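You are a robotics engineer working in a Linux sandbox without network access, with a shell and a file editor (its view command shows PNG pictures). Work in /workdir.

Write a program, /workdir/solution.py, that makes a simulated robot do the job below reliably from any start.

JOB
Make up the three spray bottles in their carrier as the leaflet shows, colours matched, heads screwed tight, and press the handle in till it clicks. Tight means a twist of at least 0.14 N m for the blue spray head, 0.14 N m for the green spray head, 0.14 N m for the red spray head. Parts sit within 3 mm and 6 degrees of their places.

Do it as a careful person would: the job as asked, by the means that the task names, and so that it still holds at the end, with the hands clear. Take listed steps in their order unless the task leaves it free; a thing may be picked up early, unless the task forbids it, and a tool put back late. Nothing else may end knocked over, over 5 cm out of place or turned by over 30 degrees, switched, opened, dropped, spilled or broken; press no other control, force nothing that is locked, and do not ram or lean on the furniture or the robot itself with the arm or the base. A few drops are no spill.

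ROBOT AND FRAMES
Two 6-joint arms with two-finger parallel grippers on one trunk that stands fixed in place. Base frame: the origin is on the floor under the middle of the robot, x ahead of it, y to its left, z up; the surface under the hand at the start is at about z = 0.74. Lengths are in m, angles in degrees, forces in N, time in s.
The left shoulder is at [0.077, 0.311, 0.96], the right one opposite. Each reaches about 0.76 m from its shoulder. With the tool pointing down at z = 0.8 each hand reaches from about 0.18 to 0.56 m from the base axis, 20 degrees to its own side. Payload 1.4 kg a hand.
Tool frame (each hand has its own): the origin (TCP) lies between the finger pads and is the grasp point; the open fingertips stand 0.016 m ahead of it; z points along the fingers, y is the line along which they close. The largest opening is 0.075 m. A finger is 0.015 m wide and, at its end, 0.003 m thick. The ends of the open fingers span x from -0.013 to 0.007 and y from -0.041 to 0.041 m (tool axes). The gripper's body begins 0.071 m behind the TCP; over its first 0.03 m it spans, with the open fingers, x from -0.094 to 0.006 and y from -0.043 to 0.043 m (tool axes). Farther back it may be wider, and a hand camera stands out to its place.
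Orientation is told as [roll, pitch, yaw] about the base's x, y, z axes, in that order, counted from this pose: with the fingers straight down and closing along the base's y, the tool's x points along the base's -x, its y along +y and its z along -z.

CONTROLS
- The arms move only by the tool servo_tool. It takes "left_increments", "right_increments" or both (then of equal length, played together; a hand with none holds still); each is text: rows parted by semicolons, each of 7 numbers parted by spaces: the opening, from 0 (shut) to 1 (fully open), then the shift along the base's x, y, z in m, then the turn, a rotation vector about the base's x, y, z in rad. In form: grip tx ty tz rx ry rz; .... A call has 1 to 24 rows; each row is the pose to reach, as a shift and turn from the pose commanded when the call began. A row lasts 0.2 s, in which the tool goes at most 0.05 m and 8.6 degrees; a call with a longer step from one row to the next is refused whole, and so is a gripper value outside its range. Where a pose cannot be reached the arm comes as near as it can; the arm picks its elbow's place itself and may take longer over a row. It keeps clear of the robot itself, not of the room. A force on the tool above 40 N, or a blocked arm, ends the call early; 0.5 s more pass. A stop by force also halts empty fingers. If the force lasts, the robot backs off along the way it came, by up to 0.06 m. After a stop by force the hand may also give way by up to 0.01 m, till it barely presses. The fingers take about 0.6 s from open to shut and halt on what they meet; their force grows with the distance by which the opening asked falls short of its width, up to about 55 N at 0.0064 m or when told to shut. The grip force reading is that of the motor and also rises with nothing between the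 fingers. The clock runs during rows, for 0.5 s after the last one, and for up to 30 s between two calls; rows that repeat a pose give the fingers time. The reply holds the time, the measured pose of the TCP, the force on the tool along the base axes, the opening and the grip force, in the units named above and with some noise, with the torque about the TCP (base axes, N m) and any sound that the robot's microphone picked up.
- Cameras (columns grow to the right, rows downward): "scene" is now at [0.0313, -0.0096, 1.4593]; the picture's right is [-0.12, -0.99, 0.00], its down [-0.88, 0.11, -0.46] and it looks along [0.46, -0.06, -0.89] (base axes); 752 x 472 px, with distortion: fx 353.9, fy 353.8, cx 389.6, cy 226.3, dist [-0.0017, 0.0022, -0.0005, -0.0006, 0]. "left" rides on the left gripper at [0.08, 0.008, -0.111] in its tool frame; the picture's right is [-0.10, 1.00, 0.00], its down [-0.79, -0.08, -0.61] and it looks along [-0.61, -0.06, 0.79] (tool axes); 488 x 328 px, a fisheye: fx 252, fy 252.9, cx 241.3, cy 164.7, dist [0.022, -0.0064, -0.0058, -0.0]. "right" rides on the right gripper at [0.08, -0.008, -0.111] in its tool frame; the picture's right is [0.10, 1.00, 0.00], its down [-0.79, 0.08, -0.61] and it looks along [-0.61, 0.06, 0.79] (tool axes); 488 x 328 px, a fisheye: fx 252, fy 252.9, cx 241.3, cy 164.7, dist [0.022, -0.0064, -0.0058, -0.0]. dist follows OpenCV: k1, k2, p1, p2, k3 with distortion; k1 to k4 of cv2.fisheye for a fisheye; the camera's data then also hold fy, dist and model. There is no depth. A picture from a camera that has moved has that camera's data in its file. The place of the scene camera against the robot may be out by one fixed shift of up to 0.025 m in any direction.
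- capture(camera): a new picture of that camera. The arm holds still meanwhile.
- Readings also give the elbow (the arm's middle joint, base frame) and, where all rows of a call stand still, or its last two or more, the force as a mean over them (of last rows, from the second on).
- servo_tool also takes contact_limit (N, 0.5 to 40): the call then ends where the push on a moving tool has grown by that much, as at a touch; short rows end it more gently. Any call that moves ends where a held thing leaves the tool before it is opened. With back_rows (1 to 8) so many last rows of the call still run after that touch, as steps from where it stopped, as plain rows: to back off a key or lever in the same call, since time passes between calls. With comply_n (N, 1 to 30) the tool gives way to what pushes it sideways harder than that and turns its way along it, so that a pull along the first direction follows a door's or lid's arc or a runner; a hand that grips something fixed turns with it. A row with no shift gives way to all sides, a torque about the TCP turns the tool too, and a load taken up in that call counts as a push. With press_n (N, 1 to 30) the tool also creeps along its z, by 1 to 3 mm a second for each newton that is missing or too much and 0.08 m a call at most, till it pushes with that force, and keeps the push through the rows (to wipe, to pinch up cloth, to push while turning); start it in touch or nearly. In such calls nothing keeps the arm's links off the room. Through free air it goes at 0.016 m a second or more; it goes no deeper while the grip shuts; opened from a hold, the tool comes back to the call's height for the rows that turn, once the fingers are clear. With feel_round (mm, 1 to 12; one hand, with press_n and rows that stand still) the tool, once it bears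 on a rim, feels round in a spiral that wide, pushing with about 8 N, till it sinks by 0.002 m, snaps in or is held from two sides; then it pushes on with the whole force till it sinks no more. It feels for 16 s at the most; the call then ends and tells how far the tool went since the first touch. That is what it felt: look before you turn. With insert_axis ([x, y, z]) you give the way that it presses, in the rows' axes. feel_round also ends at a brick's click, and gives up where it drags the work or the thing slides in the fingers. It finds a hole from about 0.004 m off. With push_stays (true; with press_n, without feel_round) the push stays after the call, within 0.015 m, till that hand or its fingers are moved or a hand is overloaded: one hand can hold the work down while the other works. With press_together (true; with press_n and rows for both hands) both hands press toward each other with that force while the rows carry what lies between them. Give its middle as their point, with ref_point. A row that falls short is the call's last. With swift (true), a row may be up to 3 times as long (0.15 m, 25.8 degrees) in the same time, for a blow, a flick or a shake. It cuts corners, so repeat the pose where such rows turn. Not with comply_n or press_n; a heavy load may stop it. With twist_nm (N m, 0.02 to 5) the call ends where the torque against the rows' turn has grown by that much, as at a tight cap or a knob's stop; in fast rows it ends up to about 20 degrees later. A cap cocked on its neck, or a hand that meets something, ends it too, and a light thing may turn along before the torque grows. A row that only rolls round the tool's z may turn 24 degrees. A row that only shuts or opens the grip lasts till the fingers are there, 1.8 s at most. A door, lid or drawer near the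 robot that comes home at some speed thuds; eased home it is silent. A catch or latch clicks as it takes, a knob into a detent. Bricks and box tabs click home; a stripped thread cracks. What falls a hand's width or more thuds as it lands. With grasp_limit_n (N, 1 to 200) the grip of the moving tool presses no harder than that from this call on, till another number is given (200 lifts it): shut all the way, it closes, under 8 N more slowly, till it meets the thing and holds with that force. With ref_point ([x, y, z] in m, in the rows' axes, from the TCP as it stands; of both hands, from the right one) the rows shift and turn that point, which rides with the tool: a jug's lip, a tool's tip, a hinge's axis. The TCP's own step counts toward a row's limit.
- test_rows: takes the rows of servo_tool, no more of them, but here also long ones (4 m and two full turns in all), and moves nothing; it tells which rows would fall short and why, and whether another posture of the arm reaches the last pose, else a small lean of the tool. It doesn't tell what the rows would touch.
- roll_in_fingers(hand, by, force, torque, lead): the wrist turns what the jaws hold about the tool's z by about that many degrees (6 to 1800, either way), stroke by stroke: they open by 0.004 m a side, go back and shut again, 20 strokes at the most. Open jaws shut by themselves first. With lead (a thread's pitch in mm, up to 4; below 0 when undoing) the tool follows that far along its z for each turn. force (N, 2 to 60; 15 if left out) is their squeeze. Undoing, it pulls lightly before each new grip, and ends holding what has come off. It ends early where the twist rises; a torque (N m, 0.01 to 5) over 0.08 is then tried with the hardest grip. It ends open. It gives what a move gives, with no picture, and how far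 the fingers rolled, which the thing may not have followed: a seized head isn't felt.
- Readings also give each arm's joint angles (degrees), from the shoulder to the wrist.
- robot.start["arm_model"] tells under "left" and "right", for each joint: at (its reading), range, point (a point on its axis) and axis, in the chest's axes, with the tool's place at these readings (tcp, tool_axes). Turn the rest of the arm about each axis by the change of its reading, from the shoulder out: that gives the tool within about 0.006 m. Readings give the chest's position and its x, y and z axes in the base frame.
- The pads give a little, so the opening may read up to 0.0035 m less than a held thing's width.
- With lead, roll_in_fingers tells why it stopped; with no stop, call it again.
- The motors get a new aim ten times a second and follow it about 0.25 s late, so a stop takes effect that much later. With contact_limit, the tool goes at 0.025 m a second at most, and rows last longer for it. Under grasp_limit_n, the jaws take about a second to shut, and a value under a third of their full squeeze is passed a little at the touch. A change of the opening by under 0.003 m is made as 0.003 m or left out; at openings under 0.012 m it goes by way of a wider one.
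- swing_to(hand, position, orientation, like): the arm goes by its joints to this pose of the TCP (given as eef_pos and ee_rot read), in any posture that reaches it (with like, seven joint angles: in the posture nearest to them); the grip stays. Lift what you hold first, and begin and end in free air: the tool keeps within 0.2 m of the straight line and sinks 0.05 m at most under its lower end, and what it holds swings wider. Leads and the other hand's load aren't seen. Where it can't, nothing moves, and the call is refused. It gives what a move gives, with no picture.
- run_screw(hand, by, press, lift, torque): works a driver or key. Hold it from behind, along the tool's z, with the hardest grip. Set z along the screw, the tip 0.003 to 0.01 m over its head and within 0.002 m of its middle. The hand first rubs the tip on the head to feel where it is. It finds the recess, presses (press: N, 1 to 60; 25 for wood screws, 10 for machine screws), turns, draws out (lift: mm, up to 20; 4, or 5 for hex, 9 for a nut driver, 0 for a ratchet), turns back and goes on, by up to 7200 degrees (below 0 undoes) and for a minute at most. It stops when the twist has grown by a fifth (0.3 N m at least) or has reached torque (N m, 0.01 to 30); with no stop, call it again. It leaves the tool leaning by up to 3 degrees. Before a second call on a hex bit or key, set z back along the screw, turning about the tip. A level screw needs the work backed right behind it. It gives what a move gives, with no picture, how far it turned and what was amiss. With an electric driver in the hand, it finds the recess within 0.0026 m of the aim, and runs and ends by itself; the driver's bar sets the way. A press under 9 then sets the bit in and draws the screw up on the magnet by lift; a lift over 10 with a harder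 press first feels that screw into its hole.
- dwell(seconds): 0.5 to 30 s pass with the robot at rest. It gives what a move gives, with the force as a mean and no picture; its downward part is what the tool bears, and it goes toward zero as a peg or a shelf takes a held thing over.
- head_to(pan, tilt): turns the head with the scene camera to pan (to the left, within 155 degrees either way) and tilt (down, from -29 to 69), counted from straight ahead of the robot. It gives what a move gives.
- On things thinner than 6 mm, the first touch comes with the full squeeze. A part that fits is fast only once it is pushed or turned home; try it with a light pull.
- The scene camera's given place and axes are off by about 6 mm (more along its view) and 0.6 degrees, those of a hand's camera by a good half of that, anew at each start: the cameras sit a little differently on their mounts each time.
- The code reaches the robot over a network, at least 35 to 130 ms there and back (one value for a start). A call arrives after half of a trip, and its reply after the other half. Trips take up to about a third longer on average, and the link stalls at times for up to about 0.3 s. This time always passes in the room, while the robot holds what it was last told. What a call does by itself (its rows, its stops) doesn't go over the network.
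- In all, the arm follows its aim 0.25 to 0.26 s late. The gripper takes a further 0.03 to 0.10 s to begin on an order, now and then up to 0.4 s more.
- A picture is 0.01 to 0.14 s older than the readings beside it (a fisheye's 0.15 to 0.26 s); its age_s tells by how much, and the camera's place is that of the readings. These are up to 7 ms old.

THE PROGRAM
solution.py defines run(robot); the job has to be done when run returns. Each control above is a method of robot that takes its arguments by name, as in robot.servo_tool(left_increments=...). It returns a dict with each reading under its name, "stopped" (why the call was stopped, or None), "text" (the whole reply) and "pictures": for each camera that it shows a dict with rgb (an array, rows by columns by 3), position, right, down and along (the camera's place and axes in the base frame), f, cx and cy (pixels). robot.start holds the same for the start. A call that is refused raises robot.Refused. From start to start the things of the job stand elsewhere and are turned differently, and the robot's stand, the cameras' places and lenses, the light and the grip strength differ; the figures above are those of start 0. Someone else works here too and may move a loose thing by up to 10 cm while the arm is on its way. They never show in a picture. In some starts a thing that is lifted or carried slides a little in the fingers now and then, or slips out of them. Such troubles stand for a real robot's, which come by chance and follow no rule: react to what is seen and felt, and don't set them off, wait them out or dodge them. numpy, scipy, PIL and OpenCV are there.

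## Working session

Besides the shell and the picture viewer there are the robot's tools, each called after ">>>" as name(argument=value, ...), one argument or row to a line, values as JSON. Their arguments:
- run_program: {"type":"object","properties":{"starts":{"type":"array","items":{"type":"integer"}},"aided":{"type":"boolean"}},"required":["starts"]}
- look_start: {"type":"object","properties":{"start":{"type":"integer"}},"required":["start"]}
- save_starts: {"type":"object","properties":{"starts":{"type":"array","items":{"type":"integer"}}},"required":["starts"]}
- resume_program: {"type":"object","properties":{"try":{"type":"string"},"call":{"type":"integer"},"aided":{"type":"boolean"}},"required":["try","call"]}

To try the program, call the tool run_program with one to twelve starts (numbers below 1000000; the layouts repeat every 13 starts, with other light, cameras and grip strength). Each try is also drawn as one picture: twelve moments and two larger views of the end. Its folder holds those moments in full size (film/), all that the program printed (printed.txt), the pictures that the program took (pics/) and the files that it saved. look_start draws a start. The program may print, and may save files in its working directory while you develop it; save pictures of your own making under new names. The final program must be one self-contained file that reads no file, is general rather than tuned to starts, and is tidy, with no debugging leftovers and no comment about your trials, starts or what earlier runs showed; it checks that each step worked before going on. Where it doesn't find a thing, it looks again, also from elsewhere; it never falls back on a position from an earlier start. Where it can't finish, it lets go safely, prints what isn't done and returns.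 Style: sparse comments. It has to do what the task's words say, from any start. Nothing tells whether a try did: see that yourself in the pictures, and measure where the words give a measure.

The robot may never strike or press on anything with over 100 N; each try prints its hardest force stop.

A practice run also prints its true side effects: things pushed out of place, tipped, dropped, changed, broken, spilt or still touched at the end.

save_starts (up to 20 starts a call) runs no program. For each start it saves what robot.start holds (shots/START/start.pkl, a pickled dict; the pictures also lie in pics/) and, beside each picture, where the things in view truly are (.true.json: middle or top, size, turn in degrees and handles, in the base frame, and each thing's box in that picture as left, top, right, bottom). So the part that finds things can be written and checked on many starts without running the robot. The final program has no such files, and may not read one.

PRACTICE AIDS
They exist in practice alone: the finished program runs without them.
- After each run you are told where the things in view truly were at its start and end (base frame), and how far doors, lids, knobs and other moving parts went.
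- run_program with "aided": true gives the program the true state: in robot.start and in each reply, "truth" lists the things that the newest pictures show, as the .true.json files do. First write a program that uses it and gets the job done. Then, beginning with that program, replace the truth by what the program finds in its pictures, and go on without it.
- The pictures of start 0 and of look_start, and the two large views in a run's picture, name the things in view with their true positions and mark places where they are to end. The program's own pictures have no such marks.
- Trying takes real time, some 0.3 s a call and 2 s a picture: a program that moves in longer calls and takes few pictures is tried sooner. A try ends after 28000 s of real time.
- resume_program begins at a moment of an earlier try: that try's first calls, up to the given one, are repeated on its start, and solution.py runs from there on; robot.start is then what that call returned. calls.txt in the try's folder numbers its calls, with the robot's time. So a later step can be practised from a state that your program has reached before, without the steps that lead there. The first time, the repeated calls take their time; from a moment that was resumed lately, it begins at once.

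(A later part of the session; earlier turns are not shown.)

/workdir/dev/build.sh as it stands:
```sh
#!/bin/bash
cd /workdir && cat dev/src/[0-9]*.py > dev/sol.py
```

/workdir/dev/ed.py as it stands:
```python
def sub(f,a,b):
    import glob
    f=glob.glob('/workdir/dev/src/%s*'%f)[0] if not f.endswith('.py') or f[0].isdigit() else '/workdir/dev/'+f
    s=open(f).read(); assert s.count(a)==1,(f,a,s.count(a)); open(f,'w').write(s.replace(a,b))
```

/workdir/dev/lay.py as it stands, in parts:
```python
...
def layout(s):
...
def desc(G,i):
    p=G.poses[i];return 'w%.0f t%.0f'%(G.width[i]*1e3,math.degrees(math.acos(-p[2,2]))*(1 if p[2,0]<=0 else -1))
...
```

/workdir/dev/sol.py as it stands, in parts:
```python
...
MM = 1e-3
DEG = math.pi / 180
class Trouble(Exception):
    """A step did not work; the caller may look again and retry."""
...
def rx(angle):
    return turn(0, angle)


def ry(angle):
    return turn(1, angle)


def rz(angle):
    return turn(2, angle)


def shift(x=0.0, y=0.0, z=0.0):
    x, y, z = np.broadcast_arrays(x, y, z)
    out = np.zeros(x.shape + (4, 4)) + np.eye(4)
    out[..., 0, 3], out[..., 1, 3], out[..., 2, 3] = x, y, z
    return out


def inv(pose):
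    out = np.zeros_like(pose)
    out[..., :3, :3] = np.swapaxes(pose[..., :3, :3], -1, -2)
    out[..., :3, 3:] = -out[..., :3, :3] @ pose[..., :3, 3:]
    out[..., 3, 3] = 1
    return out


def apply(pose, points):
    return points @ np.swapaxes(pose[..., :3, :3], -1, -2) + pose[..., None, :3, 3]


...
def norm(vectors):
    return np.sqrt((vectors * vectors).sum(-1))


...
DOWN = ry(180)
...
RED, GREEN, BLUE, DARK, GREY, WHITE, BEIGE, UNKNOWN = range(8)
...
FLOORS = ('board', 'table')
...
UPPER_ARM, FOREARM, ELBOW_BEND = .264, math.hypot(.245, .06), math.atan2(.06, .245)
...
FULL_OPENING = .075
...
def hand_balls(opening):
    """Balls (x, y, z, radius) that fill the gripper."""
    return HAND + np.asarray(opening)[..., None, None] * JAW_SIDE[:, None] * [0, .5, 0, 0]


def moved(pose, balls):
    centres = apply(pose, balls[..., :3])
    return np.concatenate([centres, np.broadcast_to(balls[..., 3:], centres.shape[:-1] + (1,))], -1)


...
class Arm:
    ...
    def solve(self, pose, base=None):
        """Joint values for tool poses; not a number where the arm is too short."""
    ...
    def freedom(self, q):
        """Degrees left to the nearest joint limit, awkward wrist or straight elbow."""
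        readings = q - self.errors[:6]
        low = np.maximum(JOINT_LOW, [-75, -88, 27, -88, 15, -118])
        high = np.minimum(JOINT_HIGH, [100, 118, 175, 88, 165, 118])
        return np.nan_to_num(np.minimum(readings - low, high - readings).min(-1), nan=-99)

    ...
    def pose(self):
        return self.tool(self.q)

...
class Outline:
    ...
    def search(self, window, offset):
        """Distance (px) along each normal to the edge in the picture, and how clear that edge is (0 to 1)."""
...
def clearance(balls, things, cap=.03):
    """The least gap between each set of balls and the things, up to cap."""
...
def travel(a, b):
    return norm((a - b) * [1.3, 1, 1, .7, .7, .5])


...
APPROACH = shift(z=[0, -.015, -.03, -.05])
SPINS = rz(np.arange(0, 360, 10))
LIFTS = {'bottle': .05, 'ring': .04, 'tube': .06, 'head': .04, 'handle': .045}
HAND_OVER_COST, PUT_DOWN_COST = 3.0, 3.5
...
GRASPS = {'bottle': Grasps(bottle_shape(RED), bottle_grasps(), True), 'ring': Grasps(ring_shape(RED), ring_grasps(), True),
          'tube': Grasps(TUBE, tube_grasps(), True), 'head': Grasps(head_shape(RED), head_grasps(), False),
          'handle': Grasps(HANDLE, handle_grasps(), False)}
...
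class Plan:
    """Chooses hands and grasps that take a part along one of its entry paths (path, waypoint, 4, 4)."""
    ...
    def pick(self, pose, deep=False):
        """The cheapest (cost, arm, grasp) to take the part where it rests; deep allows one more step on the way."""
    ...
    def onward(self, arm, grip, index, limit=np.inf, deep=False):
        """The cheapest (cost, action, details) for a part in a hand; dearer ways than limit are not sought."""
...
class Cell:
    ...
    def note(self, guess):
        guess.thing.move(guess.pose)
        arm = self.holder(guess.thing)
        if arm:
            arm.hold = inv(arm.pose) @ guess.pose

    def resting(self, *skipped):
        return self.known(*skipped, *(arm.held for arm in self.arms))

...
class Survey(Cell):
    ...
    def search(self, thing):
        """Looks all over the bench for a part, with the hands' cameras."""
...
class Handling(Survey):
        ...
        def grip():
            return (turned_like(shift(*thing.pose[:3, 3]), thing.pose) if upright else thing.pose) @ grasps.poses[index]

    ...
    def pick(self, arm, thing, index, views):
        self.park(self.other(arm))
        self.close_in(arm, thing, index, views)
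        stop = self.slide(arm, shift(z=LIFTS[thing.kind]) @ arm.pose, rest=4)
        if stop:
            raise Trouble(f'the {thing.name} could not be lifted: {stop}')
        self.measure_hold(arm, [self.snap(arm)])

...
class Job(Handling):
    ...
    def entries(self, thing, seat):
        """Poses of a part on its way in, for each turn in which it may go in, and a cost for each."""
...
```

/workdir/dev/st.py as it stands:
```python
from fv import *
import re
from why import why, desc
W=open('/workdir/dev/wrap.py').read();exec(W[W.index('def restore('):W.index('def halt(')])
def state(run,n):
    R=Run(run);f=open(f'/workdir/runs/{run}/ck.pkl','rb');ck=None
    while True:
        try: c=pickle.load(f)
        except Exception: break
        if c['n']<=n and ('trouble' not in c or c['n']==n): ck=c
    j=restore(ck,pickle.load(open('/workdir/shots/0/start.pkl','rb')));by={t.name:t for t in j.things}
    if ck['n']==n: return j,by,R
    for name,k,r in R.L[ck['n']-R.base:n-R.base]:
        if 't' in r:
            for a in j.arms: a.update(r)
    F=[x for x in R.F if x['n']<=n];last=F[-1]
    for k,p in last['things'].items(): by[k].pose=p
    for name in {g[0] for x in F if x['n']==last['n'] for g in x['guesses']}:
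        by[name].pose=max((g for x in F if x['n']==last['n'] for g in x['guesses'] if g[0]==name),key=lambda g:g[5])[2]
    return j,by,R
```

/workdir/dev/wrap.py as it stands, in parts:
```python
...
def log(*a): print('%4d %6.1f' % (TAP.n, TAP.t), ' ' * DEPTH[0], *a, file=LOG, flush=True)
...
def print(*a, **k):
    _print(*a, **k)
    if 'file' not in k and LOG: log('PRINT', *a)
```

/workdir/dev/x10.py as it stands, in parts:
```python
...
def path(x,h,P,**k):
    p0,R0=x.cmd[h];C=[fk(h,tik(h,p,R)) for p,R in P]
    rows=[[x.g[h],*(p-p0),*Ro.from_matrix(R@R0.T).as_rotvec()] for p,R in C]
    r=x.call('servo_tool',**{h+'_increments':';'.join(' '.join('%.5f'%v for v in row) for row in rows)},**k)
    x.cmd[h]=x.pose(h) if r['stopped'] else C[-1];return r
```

View /workdir/v/a.png

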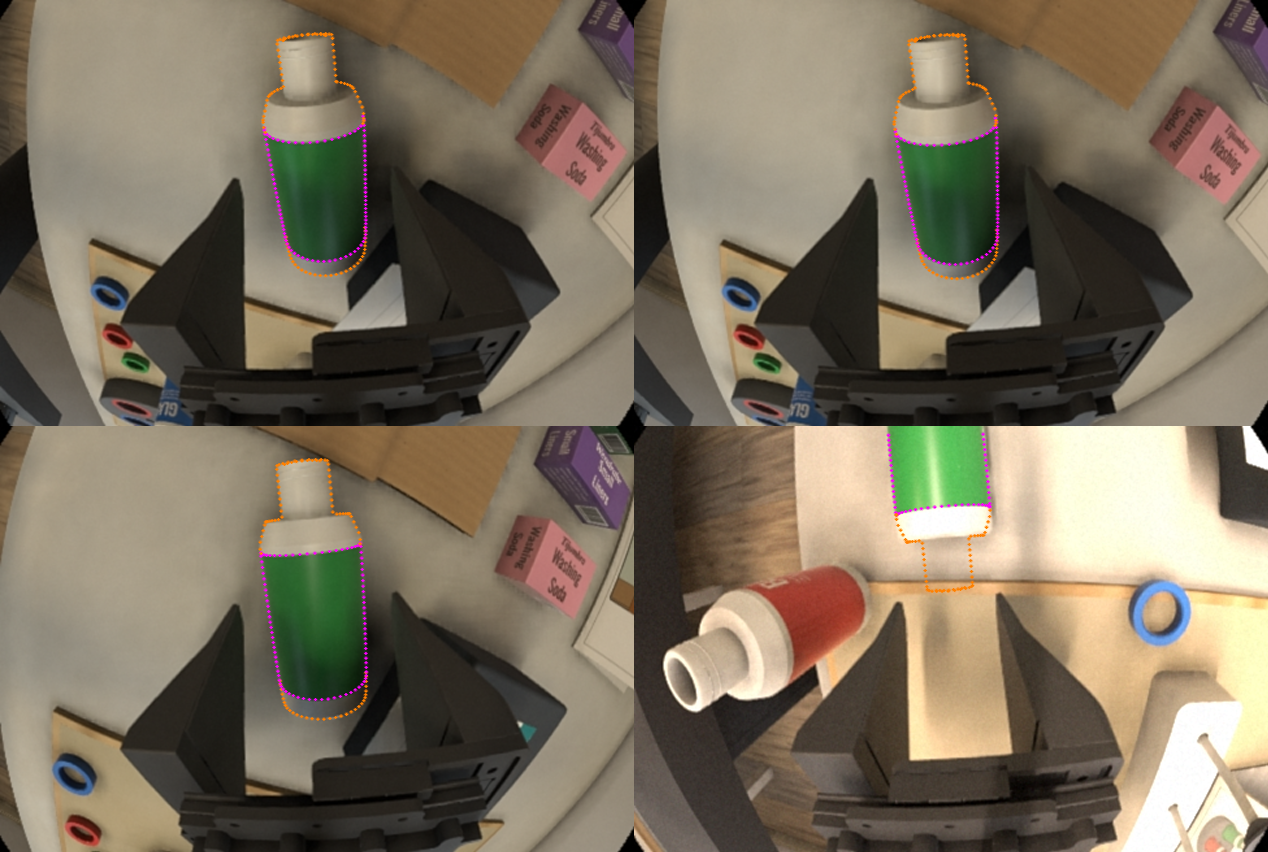

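```bash
cd /workdir/dev; export OMP_NUM_THREADS=1; python - <<'E'
from ed import sub
sub('40',"return self.agreement > .38 and self.support > 12","return self.agreement > .3 and self.support > 12")
sub('80',"""            if guess.score < .3:
                raise Trouble(f'the {guess.thing.name} is not seen""","""            if not guess.borne_out:
                raise Trouble(f'the {guess.thing.name} is not seen""")
sub('80',"""        if guess.score < .35:
            return False
        if under.score > .25:""","""        if not guess.borne_out:
            return False
        if under.borne_out:""")
sub('90',"""        if min(guess.score for guess in guesses[-2:]) < .35:
            raise Trouble(f'the {thing.name} is not seen in its place')
        for guess in guesses:
            if guess.score > .3:
                self.note(guess)""","""        if not guesses[-1].borne_out or not guesses[-2].borne_out:
            raise Trouble(f'the {thing.name} is not seen in its place')
        for guess in guesses:
            if guess.borne_out:
                self.note(guess)""")
sub('60',"cost[share < .25] = np.inf","cost[share <= .3 * share.max(initial=0)] = np.inf")
# keep the wrist away from the shoulder
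sub('30','''"""Degrees left to the nearest joint limit, awkward wrist or straight elbow."""''','''"""Degrees left to the nearest joint limit, awkward wrist, straight elbow or tight fold."""''')
sub('30',"""[-75, -88, 27, -88, 15, -118])""","""[-75, -48, 27, -88, 15, -118])""")
sub('30',"""        return np.nan_to_num(np.minimum(readings - low, high - readings).min(-1), nan=-99)""",
"""        out = UPPER_ARM * np.sin(q[..., 1] * DEG) + FOREARM * np.sin((q[..., 1] + q[..., 2]) * DEG - ELBOW_BEND)
        return np.nan_to_num(np.minimum(np.minimum(readings - low, high - readings).min(-1), (out - .06) / .003), nan=-99)""")
sub('60',"""            arm.refused.append(arm.q)
""","""            dense = np.vstack([np.linspace(a, b, 2 + int(travel(a, b))) for a, b in zip(path, path[1:])])
            arm.refused.append(dense[min(np.argmin(travel(dense, arm.q)) + 10, len(dense) - 1)])
""")
# odd grasps
sub('55',"""        yield shift(z=.0335) @ rx(roll) @ pinch(0, 0, tilt, depth - 2), 67, 4, depth / 4, False
""","""        yield shift(z=.0335) @ rx(roll) @ pinch(0, 0, tilt, depth - 2), 67, 4, depth / 4, False
    for tilt in range(-180, 180, 15):
        yield shift(.0365, 0, .0135) @ ry(-26.6) @ rz(90) @ pinch(0, 0, tilt, 11), 5, 4.5, 3, False
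        for x, z, width in ((36, 14, 11.5), (-23, 57, 22), (30, 57, 19.5)):
            yield pinch(x, z, tilt, 9), width, 6, 2.5, False
""")
sub('55',"""        self.spins = SPINS if round_part else SPINS[:1]
        self.poses = (self.spins @ poses[good, None]).reshape(-1, 4, 4)
        self.width, self.opening, self.cost, self.firm = (
            values[good].repeat(len(self.spins)) for values in (width, opening, cost + np.exp(-free / .002) * 2, firm))
""","""        self.spins = SPINS if round_part else SPINS[:1]
        self.poses, self.closed = np.zeros((2, 0, 4, 4))
        self.width = self.opening = self.cost = self.firm = np.zeros(0, bool)
        self.add(*(values[good] for values in (poses, poses, width, opening, cost + np.exp(-free / .002) * 2, firm)))

    def add(self, poses, closed, *values):
        \"\"\"closed is the tool's pose on the part once the pads have turned the part square to themselves.\"\"\"
        self.poses, self.closed = (np.r_[old, (self.spins @ new[:, None]).reshape(-1, 4, 4)]
                                   for old, new in ((self.poses, poses), (self.closed, closed)))
        self.width, self.opening, self.cost, self.firm = (
            np.r_[old, np.repeat(new, len(self.spins))]
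            for old, new in zip((self.width, self.opening, self.cost, self.firm), values))

    def bent(self, index, bend):
        \"\"\"Poses, closed poses and openings of grasps that are shifted and skewed; each bend lies within -1 to 1.\"\"\"
        along, across, back, pitch, roll, yaw, wider = bend.T
        width, tip = self.width[index], shift(z=.011)
        skew = np.minimum(25, .3 / width)
        closed = self.poses[index] @ tip @ shift(along * .003, 0, back * .002 - .001) @ ry(pitch * 10)
        poses = closed @ rx(roll * skew) @ rz(yaw * skew) @ shift(y=across * .003)
        return poses @ inv(tip), closed @ inv(tip), np.minimum(self.opening[index] + wider * .006, FULL_OPENING)

    def improvise(self, arm, thing, obstacles):
        \"\"\"Adds grasps that are bent till they get at a part in a tight spot.\"\"\"
        rng = np.random.default_rng(len(self.poses))
        floors, others = split_floors(obstacles)
        index = np.flatnonzero(self.cost < IMPROVISED_COST)
        bend = np.zeros((len(index), 7))
        for _ in range(8):
            poses, closed, opening = self.bent(index, bend)
            q = arm.solve(pick_path(thing.kind, thing.pose @ poses))
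            room = np.minimum((arm.freedom(q).min(1) - 2) * MM, .008)
            near = np.flatnonzero(room > -.006)
            for part in np.split(near, range(150, len(near), 150)) if len(near) else ():
                balls = arm.balls(q[part], opening[part, None])
                room[part] = np.min([room[part], clearance(balls, others, .01).min(1), 3 * clearance(balls, floors, .004).min(1),
                                     2 * clearance(balls[:, 1:], [thing], .005).min(1) - .002], 0)
            order = np.argsort(.0004 * norm(bend) - room)
            best = order[np.sort(np.unique(index[order], return_index=True)[1])[:40]]
            good = best[room[best] > .0012][:4]
            found = poses[good], closed[good], self.width[index[good]], opening[good]
            steps = rng.normal(size=(len(best), 14, 7)) * .35 * (np.arange(14) > 0)[:, None]
            index, bend = index[best].repeat(14), np.clip(bend[best, None] + steps, -1, 1).reshape(-1, 7)
        self.add(*found, np.full(len(good), IMPROVISED_COST), np.zeros(len(good), bool))
""")
sub('55',"HAND_OVER_COST, PUT_DOWN_COST = 3.0, 3.5","HAND_OVER_COST, PUT_DOWN_COST, IMPROVISED_COST = 3.0, 3.5, 6.0")
sub('55',"""def pinch(x, z, tilt, depth):""","""def pick_path(kind, tools):
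    return np.concatenate([shift(z=LIFTS[kind]) @ tools[:, None], tools[:, None] @ APPROACH], 1)


def pinch(x, z, tilt, depth):""")
sub('55',"""        tools = (pose @ self.grasps.poses[indices])[:, None]
        tools = np.concatenate([shift(z=LIFTS[self.thing.kind]) @ tools, tools @ APPROACH], 1)
""","""        tools = pick_path(self.thing.kind, pose @ self.grasps.poses[indices])
""")
sub('55',"onward = self.onward(arm, self.grasps.poses[index], index,","onward = self.onward(arm, self.grasps.closed[index], index,")
sub('55',"self.solids = [t for t in self.obstacles if t.name not in FLOORS]","self.solids = split_floors(self.obstacles)[1]")
sub('50',"""    floors, others = ([t for t in things if (t.name in FLOORS) == floor] for floor in (True, False))
""","""    floors, others = split_floors(things)
""")
sub('50',"""def skin_balls(thing):""","""def split_floors(things):
    return [t for t in things if t.name in FLOORS], [t for t in things if t.name not in FLOORS]


def skin_balls(thing):""")
sub('80',"@ inv(arm.pose) @ grip() @ inv(grasps.poses[index])","@ inv(arm.pose) @ grip() @ inv(grasps.closed[index])")
E
./build.sh; cat > t6.py <<'E'
from st import *
from lay import layout
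import re
def first(run,pat): return int(next(l for l in open(f'/workdir/runs/{run}/log.txt') if re.search(pat,l)).split()[0])
def attempt(j,t):
    G=GRASPS[t.kind];t0=time.time();seat=j.carrier if t.kind in('bottle','handle') else j.bottles[t.colour if t.colour is not None else RED]
    P=Plan(j,t,*j.entries(t,seat));r=P.pick(t.pose,True);print(t.name,'plain',r[0]);n=len(G.poses)
    for a in j.arms: G.improvise(a,t,j.resting(t))
    print('  added',(len(G.poses)-n)//len(G.spins),'%.1fs'%(time.time()-t0))
    P=Plan(j,t,*j.entries(t,seat));r=P.pick(t.pose,True);print('  then',r[0],r[1].side,desc(G,r[2]),r[2]>=n,(t.pose@G.poses[r[2]])[:3,1:3].T.round(2).tolist(),'%.1fs'%(time.time()-t0))
    if r[0]<np.inf: print('  ',P.onward(r[1],G.closed[r[2]],r[2],deep=True)[:2])
if __name__=='__main__':
  for run,name in (('035_start10','blue ring'),('035_start9','blue head'),('035_start22','blue head')):
    n=first(run,'PRINT.*out of reach');j,by,R=state(run,n);t=by[name];attempt(j,t)
    if 'head' in name:
        by['red head'].pose=by['green head'].pose=None;attempt(j,t)
  j=layout(4);t=j.heads[BLUE];attempt(j,t)
E
python t6.py
```

```text
blue ring plain inf
  added 4 0.8s
  then 11.350496663521053 left w7 t26 True [[0.22, 0.93, -0.29], [0.29, -0.34, -0.89]] 1.4s
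   (np.float64(4.6985394871860064), 'hand over')
blue head plain inf
  added 0 1.7s
  then inf left w24 t-100 False [[-0.18, -0.1, -0.98], [0.75, 0.63, -0.2]] 2.3s
blue head plain inf
  added 0 1.3s
  then inf left w24 t-100 False [[-0.18, -0.1, -0.98], [0.75, 0.63, -0.2]] 1.9s
blue head plain inf
  added 0 1.8s
  then inf left w24 t-100 False [[-0.18, -0.09, -0.98], [0.75, 0.63, -0.2]] 2.4s
blue head plain inf
  added 0 1.3s
  then inf left w24 t-100 False [[-0.18, -0.09, -0.98], [0.75, 0.63, -0.2]] 1.9s
blue head plain inf
  added 4 1.9s
  then 11.411388060985503 right w33 t-69 True [[0.57, 0.58, 0.58], [0.7, 0.03, -0.71]] 3.1s
   (np.float64(4.017668905178846), 'hand over')
```

```bash
cd /workdir/dev; export OMP_NUM_THREADS=1; cat > t9.py <<'E'
from t6 import *
n=first('035_start22','PRINT.*out of reach');j,by,R=state('035_start22',n);t=by['blue head'];print(t.centre, apply(inv(j.bench),t.centre))
for nm in ('red head','green head','handle'): print(nm,by[nm].centre)
by['red head'].pose=by['green head'].pose=None
if len(sys.argv)>1: t.pose=shift(*(np.array([.788,-.276,.768])-t.centre))@t.pose
a=j.arms[1];rng=np.random.default_rng(0);obs=j.resting(t);N=150000
P=apply(t.pose,t.shape.skin)[rng.integers(len(t.shape.skin),size=N)]
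yaw,tilt,roll=rng.uniform(-50,50,N),rng.uniform(25,85,N),rng.uniform(-125,125,N)
T=shift(*P.T)@rz(yaw)@ry(-tilt)@DOWN@rz(roll)@shift(rng.uniform(-.003,.003,N),rng.uniform(-.012,.012,N),-.0115)
q=a.solve(T);ok=np.flatnonzero(a.freedom(q)>1);print(len(ok));res=[]
op=rng.uniform(.014,.045,N)
for part in np.array_split(ok,len(ok)//400):
    B=moved(T[part],hand_balls(op[part]));g=clearance(B,obs,.004);k=g>.0005
    if k.any():
        g2=clearance(B[k],[t],.004);res+=[(i,x,y) for i,x,y in zip(part[k],g[k],g2) if y>.001]
print(len(res))
for i,g,g2 in sorted(res,key=lambda r:-min(r[1],r[2]))[:14]:
    L=inv(t.pose)@T[i];print('site',(apply(L,np.array([0,0,.0115]))[0]*1e3).round(),'y',L[:3,1].round(2),'z',L[:3,2].round(2),'ytr',np.round([yaw[i],tilt[i],roll[i]]),'op %.0f gap %.1f %.1f free %.0f'%(op[i]*1e3,g*1e3,g2*1e3,a.freedom(q[i])))
E
python t9.py 1
```

```text
[ 0.8   -0.275  0.764] [[-0.106 -0.351  0.015]]
red head [ 0.701 -0.25   0.787]
green head [ 0.587 -0.247  0.763]
handle [ 0.778 -0.111  0.864]
29877
280
site [40. -3.  2.] y [-0.61  0.49 -0.62] z [-0.47  0.4   0.78] ytr [-13.  57. -41.] op 32 gap 4.0 4.0 free 24
site [12. -9. -1.] y [-0.1   0.78 -0.61] z [-0.81  0.3   0.5 ] ytr [ 17.  61. -57.] op 29 gap 4.0 4.0 free 35
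site [37. -5. 12.] y [-0.4   0.33 -0.86] z [-0.69  0.5   0.52] ytr [ 11.  48. -26.] op 39 gap 4.0 4.0 free 2
site [ 14. -16.   6.] y [-0.64  0.31 -0.7 ] z [-0.6   0.37  0.71] ytr [ -3.  58. -26.] op 41 gap 4.0 4.0 free 15
site [44. -7. 10.] y [-0.6  -0.09 -0.79] z [-0.74  0.44  0.51] ytr [14. 52.  2.] op 44 gap 4.0 4.0 free 14
site [ 18. -10.   9.] y [-0.17  0.51 -0.85] z [-0.82  0.41  0.41] ytr [ 23.  54. -35.] op 43 gap 4.0 4.0 free 12
site [39. -1. -1.] y [-0.22 -0.91  0.36] z [-0.76  0.39  0.52] ytr [14. 55. 97.] op 25 gap 4.0 4.0 free 34
site [  8. -11.  -3.] y [ 0.01 -0.71  0.7 ] z [-0.6   0.55  0.57] ytr [  3.  45. 115.] op 38 gap 4.0 4.0 free 5
site [-12. -11.  -0.] y [ 0.12  0.75 -0.65] z [-0.91  0.34  0.23] ytr [ 37.  58. -51.] op 39 gap 4.0 4.0 free 6
site [38. -5.  1.] y [-0.37  0.39 -0.85] z [-0.66  0.53  0.53] ytr [  8.  46. -32.] op 38 gap 4.0 4.0 free 8
site [ 13. -14.   3.] y [-0.28  0.58 -0.77] z [-0.81  0.29  0.51] ytr [ 17.  62. -39.] op 32 gap 4.0 4.0 free 30
site [47. -0.  6.] y [-0.75 -0.63 -0.2 ] z [-0.6   0.53  0.6 ] ytr [ 1. 47. 42.] op 34 gap 4.0 4.0 free 15
site [-15. -10.   5.] y [-0.29  0.61 -0.74] z [-0.77  0.31  0.56] ytr [ 12.  60. -43.] op 45 gap 4.0 4.0 free 14
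site [41. -7.  6.] y [-0.39  0.09 -0.92] z [-0.81  0.44  0.39] ytr [24. 52. -6.] op 36 gap 4.0 4.0 free 9
```

```bash
cd /workdir/dev; export OMP_NUM_THREADS=1; python - <<'E'
from ed import sub
sub('55',"skew = np.minimum(25, .3 / width)","skew = np.minimum(42, .3 / width)")
sub('55',"""        yield shift(.0365, 0, .0135) @ ry(-26.6) @ rz(90) @ pinch(0, 0, tilt, 11), 5, 4.5, 3, False
        for x, z, width in ((36, 14, 11.5), (-23, 57, 22), (30, 57, 19.5)):
            yield pinch(x, z, tilt, 9), width, 6, 2.5, False
""","""        for along in (0, -.006):
            yield shift(.0375, 0, .0115) @ ry(-26.6) @ shift(z=along) @ rz(90) @ pinch(0, 0, tilt, 9), 5, 6, 3, False
        for x, z, width in ((39, 8, 11.5), (-23, 57, 22), (30, 57, 19.5)):
            yield pinch(x, z, tilt, 9), width, 6, 2.5, False
""")
sub('55',"""        index = np.flatnonzero(self.cost < IMPROVISED_COST)
        bend = np.zeros((len(index), 7))
""","""        usual = np.flatnonzero(self.cost < IMPROVISED_COST)
        index = usual.repeat(np.maximum(1, (4000 * self.width[usual] ** -2 / (self.width[usual] ** -2).sum()).astype(int)))
        bend = rng.uniform(-1, 1, (len(index), 7))
""")
sub('55',"np.minimum(self.opening[index] + wider * .006, FULL_OPENING)","np.minimum(self.opening[index] + .002 + wider * .007, FULL_OPENING)")
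E
./build.sh; python t6.py
```

```text
blue ring plain inf
  added 4 1.0s
  then 11.088706198937599 left w7 t30 True [[0.67, 0.73, -0.16], [0.27, -0.44, -0.85]] 1.7s
   (np.float64(4.483016736971587), 'hand over')
blue head plain inf
  added 0 1.8s
  then inf left w24 t-100 False [[-0.18, -0.1, -0.98], [0.75, 0.63, -0.2]] 2.4s
blue head plain inf
  added 4 1.4s
  then 11.878546350111153 right w5 t-118 True [[-0.52, 0.75, -0.41], [0.81, 0.29, -0.51]] 2.1s
   (np.float64(4.374671135170587), 'hand over')
blue head plain inf
  added 0 1.7s
  then inf left w24 t-100 False [[-0.18, -0.09, -0.98], [0.75, 0.63, -0.2]] 2.3s
blue head plain 11.849815362921287
  added 4 1.4s
  then 11.849815362921287 right w5 t-118 False [[-0.52, 0.75, -0.4], [0.81, 0.29, -0.51]] 2.2s
   (np.float64(4.37738580792939), 'hand over')
blue head plain inf
  added 2 2.3s
  then 11.086802462657845 right w33 t-64 True [[0.57, 0.64, 0.52], [0.71, -0.06, -0.7]] 3.4s
   (np.float64(3.9783295136914876), 'hand over')
```

```bash
cd /workdir/dev; wc -l src/*.py; cat src/90_job.py
```

```text
   112 src/10_geometry.py
   153 src/20_shapes.py
   180 src/30_arms.py
   345 src/40_vision.py
   150 src/50_planning.py
   294 src/55_grasps.py
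   223 src/60_cell.py
   203 src/70_survey.py
   194 src/80_handling.py
   281 src/90_job.py
  2135 total


# ---------------------------------------------------------------- the job

TIGHT = .14
THREAD_TURN, THREAD_PITCH, THREAD_DROP = 550, .004, .006
LIGHT_PUSH, FIRM_PUSH = 6, 27


class Job(Handling):
    last_arm = None

    def entries(self, thing, seat):
        """Poses of a part on its way in, for each turn in which it may go in, and a cost for each."""
        _, hover, _, last = SEATS[thing.kind]
        ways = shift(z=[hover, (hover + last) / 2, last])[None]
        if thing.kind == 'handle':
            gaps = np.array([30, 150, 270]) * DEG
            sides = np.r_[shift(.11 * np.cos(gaps), .11 * np.sin(gaps), hover), shift(z=[.19])]
            ways = np.concatenate([sides[:, None], ways.repeat(4, 0)], 1)
        turns = STATIONS['ring'] if thing.kind == 'ring' else SPINS
        paths = (seat_pose(thing, seat) @ ways[:, None] @ turns[:, None]).reshape(-1, *ways.shape[1:])
        near = self.resting(thing, seat, self.carrier, *seat.riders * (seat.kind == 'bottle'))
        near = [t for t in near if t.name not in FLOORS]
        paths = paths[clearance(moved(paths, skin_balls(thing)), near).min(1) > .003]
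        if thing.kind == 'handle':
            return paths, abs(wrap(2 * (bearing(paths[:, -1, :3, 0]) - bearing(seat.pose[:3, 0])))) / 200
        if thing.kind == 'head':
            outward = bearing((self.carrier.pose @ WELLS[thing.colour] - self.carrier.pose)[:3, 3])
            return paths, (bearing(paths[:, -1, :3, 0]) - outward - THREAD_TURN - 35) % 360 / 300
        return paths, np.zeros(len(paths))

    def advance(self, thing, seat):
        """One step that brings a part nearer to its seat."""
        arm = self.holder(thing)
        if arm is None:
            self.refresh()
            views = self.locate(thing)
            plan = Plan(self, thing, *self.entries(thing, seat))
            cost, arm, index = plan.pick(thing.pose)
            if cost == np.inf:
                cost, arm, index = plan.pick(thing.pose, deep=True)
            if cost == np.inf:
                raise Trouble(f'the {thing.name} is out of reach')
            return self.pick(arm, thing, index, views)
        cost, action, *details = Plan(self, thing, *self.entries(thing, seat)).onward(arm, inv(arm.hold), arm.grasp, deep=True)
        if cost == np.inf:
            raise Trouble(f'there is no way on for the {thing.name}')
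        if action == 'hand over':
            return self.hand_over(arm, *details)
        if action == 'put down':
            return self.put_down(arm, *details)
        self.insert(arm, seat, *details)
        self.let_go(arm)
        views = [self.snap(arm), self.snap(self.other(arm))]
        views[1].noise = OTHER_VIEW_NOISE
        if not self.check_seated(thing, seat, views) and not self.check_seated(thing, seat, self.close_views(thing, seat)):
            raise Trouble(f'the {thing.name} does not sit right')

    def recover(self):
        """Takes stock after a step has failed."""
        self.call('dwell', seconds=.5)
        for arm in self.arms:
            if arm.held and arm.opening < GRASPS[arm.held.kind].width[arm.grasp] - .005:
                arm.held.pose, arm.held = None, None
            elif arm.held and arm.held.seat:
                self.let_go(arm)
        self.check_carrier(self.snap())
        self.refresh()

    def persist(self, done, step, tries=6, failed=False):
        for _ in range(30):
            try:
                if failed:
                    self.recover()
                    failed = False
                if done():
                    return
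                step()
            except Trouble as trouble:
                failed, tries = True, tries - 1
                if not tries:
                    raise
                print(f'Trying again: {trouble}.')
        raise Trouble('it took too many steps')

    def plan_stroke(self, thing, angle, tilt_cost):
        """The (cost, arm, grasp, angle) of the best stroke toward turning an upright part by an angle."""
        grasps, best = GRASPS[thing.kind], NO_WAY
        obstacles, pose = self.resting(thing), turned_like(shift(*thing.pose[:3, 3]), thing.pose)
        angles = np.sign(angle) * np.unique(np.minimum(np.arange(0, 201, 10), abs(angle)))
        for arm in self.arms:
            able = np.flatnonzero(grasps.firm)
            cost = rate(arm, (pose @ grasps.poses[able])[:, None] @ APPROACH, grasps.opening[able], obstacles)
            toll = grasps.cost + tilt_cost * (1 + grasps.poses[:, 2, 2]) + self.grudges(thing, arm) + (arm is not self.last_arm)
            for turned in angles[1:] if angle else angles:
                able, cost = able[np.isfinite(cost)], cost[np.isfinite(cost)]
                tools = (pose @ rz(turned) @ shift(z=-.002) @ grasps.poses[able])[:, None] @ APPROACH[[0, 2]]
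                cost = np.maximum(cost, rate(arm, tools, grasps.opening[able], obstacles))
                if len(able):
                    total = cost + toll[able] - abs(turned) / 30 - 2 * (turned == angle)
                    best = best_of(best, (total.min(), arm, able[total.argmin()], turned))
        if best[0] == np.inf:
            raise Trouble(f'no hand can turn the {thing.name}')
        return best

    def stroke(self, arm, angle, force, **options):
        """Turns the held part about its upright axis while pressing it down. Returns whether the twist stopped it."""
        thing, tool, rest = arm.held, arm.pose, arm.q
        axis, point = shift(*thing.pose[:3, 3]), arm.hold[:3, 3]
        angles = np.linspace(0, angle, 2 + int(abs(angle) / 4))
        path = arm.solve(axis @ shift(z=angles / 360 * THREAD_PITCH * (thing.kind == 'head')) @ rz(angles) @ inv(axis) @ tool)
        if not (arm.freedom(path) > -1.5).all():
            raise Trouble(f'the {arm.side} hand cannot turn that far')
        stop = None
        for share in (.5, 1) if force > 10 else ():
            stop = stop or self.follow(arm, np.array([rest, rest]), rest=1, push=(force * share, point))
        stop = stop or self.follow(arm, path, .6, 3, push=(force, point) if force else None, **options)
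        if force:
            self.follow(arm, np.array([arm.q if stop else path[-1]] * 2), push=(1, point))
        return 'torque' in (stop or '')

    def regrip(self, arm, thing, index):
        self.park(self.other(arm))
        self.close_in(arm, thing, index, force=200, upright=True)
        self.last_arm = arm

    def stand_up(self, thing, height):
        """Notes that a part which was let go stands upright in the carrier again."""
        place = self.carrier.pose @ (WELLS[thing.colour] if thing.kind == 'head' else np.eye(4))
        thing.pose = turned_like(place @ shift(z=height), thing.pose)

    def inspect(self, thing):
        """Measures a seated part, its seat and the carrier in two close views. Returns its pose over its seat."""
        chain = [self.carrier] + [thing.seat] * (thing.seat is not self.carrier)
        views = self.close_views(thing, thing.seat)
        guesses = [*map(self.seat_guess, chain), Guess(thing, thing.pose, spread(4, (3, 3, 8)))]
        fit(guesses, views, self.known(), .008)
        if not guesses[-1].borne_out or not guesses[-2].borne_out:
            raise Trouble(f'the {thing.name} is not seen in its place')
        for guess in guesses:
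            if guess.borne_out:
                self.note(guess)
        return inv(seat_pose(thing, thing.seat)) @ thing.pose

    def turn_head(self, head, angle, force, **options):
        """One stroke on a head toward an angle. Returns whether the twist stopped it."""
        _, arm, index, angle = self.plan_stroke(head, angle, 3 if force > LIGHT_PUSH else 1)
        self.regrip(arm, head, index)
        before = bearing(head.pose[:3, 0])
        stalled = self.stroke(arm, angle, force, **options)
        head.turned -= angle + wrap(bearing(head.pose[:3, 0]) - before - angle)
        self.let_go(arm)
        self.stand_up(head, SEATS['head'][0] - THREAD_DROP * min(1, head.turned / THREAD_TURN))
        return stalled

    def screw_on(self, head):
        """One stroke toward a tight head. It counts as tight when it is down and has twice stood more than the twist asked."""
        left = THREAD_TURN - head.turned
        if left > 110:
            self.turn_head(head, 40 - left, LIGHT_PUSH)
            return
        if head.stalls < 2:
            force, twist = (FIRM_PUSH, TIGHT + .11) if left > -130 else (FIRM_PUSH + 6, TIGHT + .04)
            head.stalls = head.stalls + 1 if self.turn_head(head, -max(left, 0) - 45, force, twist_nm=twist) else 0
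        if head.stalls >= 2 or left < -130:
            risen = self.inspect(head)[2, 3] + THREAD_DROP
            head.tight = head.stalls >= 2 and risen < .0027
            if risen >= .0027:
                head.turned, head.stalls = THREAD_TURN * (1 - min(1, risen / THREAD_DROP)), 0
                self.turn_head(head, 60, LIGHT_PUSH)
                raise Trouble(f'the {head.name} has not gone down its thread')

    def off_outward(self, head):
        """How far a head has to turn clockwise for its nozzle to point outward; a little too far counts as below 0."""
        outward = bearing((self.carrier.pose @ WELLS[head.colour] - self.carrier.pose)[:3, 3])
        return (bearing(head.pose[:3, 0]) - outward + 25) % 360 - 25

    def point_outward(self, head):
        """One stroke that turns a tight head together with its bottle."""
        left = self.off_outward(head)
        self.turn_head(head, -left, 0, twist_nm=TIGHT if left > 0 else TIGHT / 2)
        if abs(self.off_outward(head)) < 4:
            self.inspect(head)

    def off_square(self):
        return wrap(2 * (bearing(self.carrier.pose[:3, 0]) - bearing(self.handle.pose[:3, 0]))) / 2

    def press_handle(self):
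        """Turns the handle's bar toward the way that the leaflet shows and, once it is there, presses it home."""
        left = self.off_square()
        _, arm, index, angle = self.plan_stroke(self.handle, left, 2)
        self.regrip(arm, self.handle, index)
        self.stroke(arm, angle + wrap(2 * (self.off_square() - left)) / 2, 0)
        if angle == left:
            self.heard = ''
            rest, point = np.array([arm.q] * 2), apply(arm.hold, np.array([0, 0, .21]))[0]
            for force in (8, 14, 20, 26, 32, 37):
                stop = self.follow(arm, rest, rest=3, push=(force, point))
                self.handle.tight = 'snap' in self.heard
                if stop or self.handle.tight:
                    break
            self.follow(arm, np.array([arm.q] * 2) if stop else rest, push=(1, point))
        self.let_go(arm)
        self.stand_up(self.handle, SEATS['handle'][0])
        if angle == left and not self.handle.tight:
            raise Trouble('the handle did not click')

    def fit_in(self, thing, seat):
        self.persist(lambda: thing.seat, lambda: self.advance(thing, seat))

    def fit_tube(self, bottle):
        tube = min(self.tubes, key=lambda tube: (tube.seat is not bottle, tube.seat is not None, not self.holder(tube)))
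        self.fit_in(tube, bottle)
        bottle.shape = bottle_shape(bottle.colour, with_tube=True)

    def fit_head(self, head):
        self.fit_in(head, self.bottles[head.colour])
        self.persist(lambda: head.tight, lambda: self.screw_on(head))
        self.persist(lambda: abs(self.off_outward(head)) < 4, lambda: self.point_outward(head))

    def fit_handle(self):
        self.fit_in(self.handle, self.carrier)
        self.persist(lambda: self.handle.tight, self.press_handle, 4)

    def far_first(self, arm):
        return sorted(COLOURS, key=lambda colour: -norm((self.carrier.pose @ WELLS[colour])[:3, 3] - arm.base))

    def stages(self):
        """The leaflet's steps in their order, each as tasks whose order is free."""
        left, right = self.arms
        yield [partial(self.fit_in, self.bottles[colour], self.carrier) for colour in self.far_first(left)]
        yield [partial(self.fit_in, self.rings[colour], self.bottles[colour]) for colour in self.far_first(left)]
        yield [partial(self.fit_tube, self.bottles[colour]) for colour in self.far_first(left)]
        yield [partial(self.fit_head, self.heads[colour]) for colour in self.far_first(right)]
        yield [self.fit_handle]

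    def make_up(self):
        for tasks in self.stages():
            spare = len(tasks)
            while tasks:
                task = tasks.pop(0)
                try:
                    task()
                except Trouble as trouble:
                    if not spare:
                        raise
                    print(f'Left for later: {trouble}.')
                    tasks, spare = tasks + [task], spare - 1
                    self.free_hands()

    def free_hands(self):
        """Sets down whatever is held and draws the arms back."""
        def step():
            arm = next(arm for arm in self.arms if arm.held)
            cost, _, *details = Plan(self, arm.held).put_down(arm, inv(arm.hold), arm.grasp, lambda rest: 0, 4)
            if cost == np.inf:
                raise Trouble(f'there is no place to set the {arm.held.name} down')
            self.put_down(arm, *details)

        self.persist(lambda: not any(arm.held for arm in self.arms), step, 3, failed=True)
        self.persist(lambda: all(travel(arm.q, PARK) <= 8 for arm in self.arms), lambda: self.park(*self.arms), 3)

    def undone(self):
        parts = [*self.bottles.values(), *self.rings.values(), *self.tubes, *self.heads.values(), self.handle]
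        return ([f'the {part.name} is not in its place' for part in parts if not part.seat]
                + [f'the {part.name} is not fast' for part in parts[-4:] if part.seat and not part.tight])


def run(robot):
    job = Job(robot)
    try:
        job.prepare()
        try:
            job.make_up()
        finally:
            job.free_hands()
    except Trouble as trouble:
        print(f'Stopped: {trouble}.')
    undone = job.undone()
    print('Not done: ' + '; '.join(undone) + '.' if undone else 'Done.')
```

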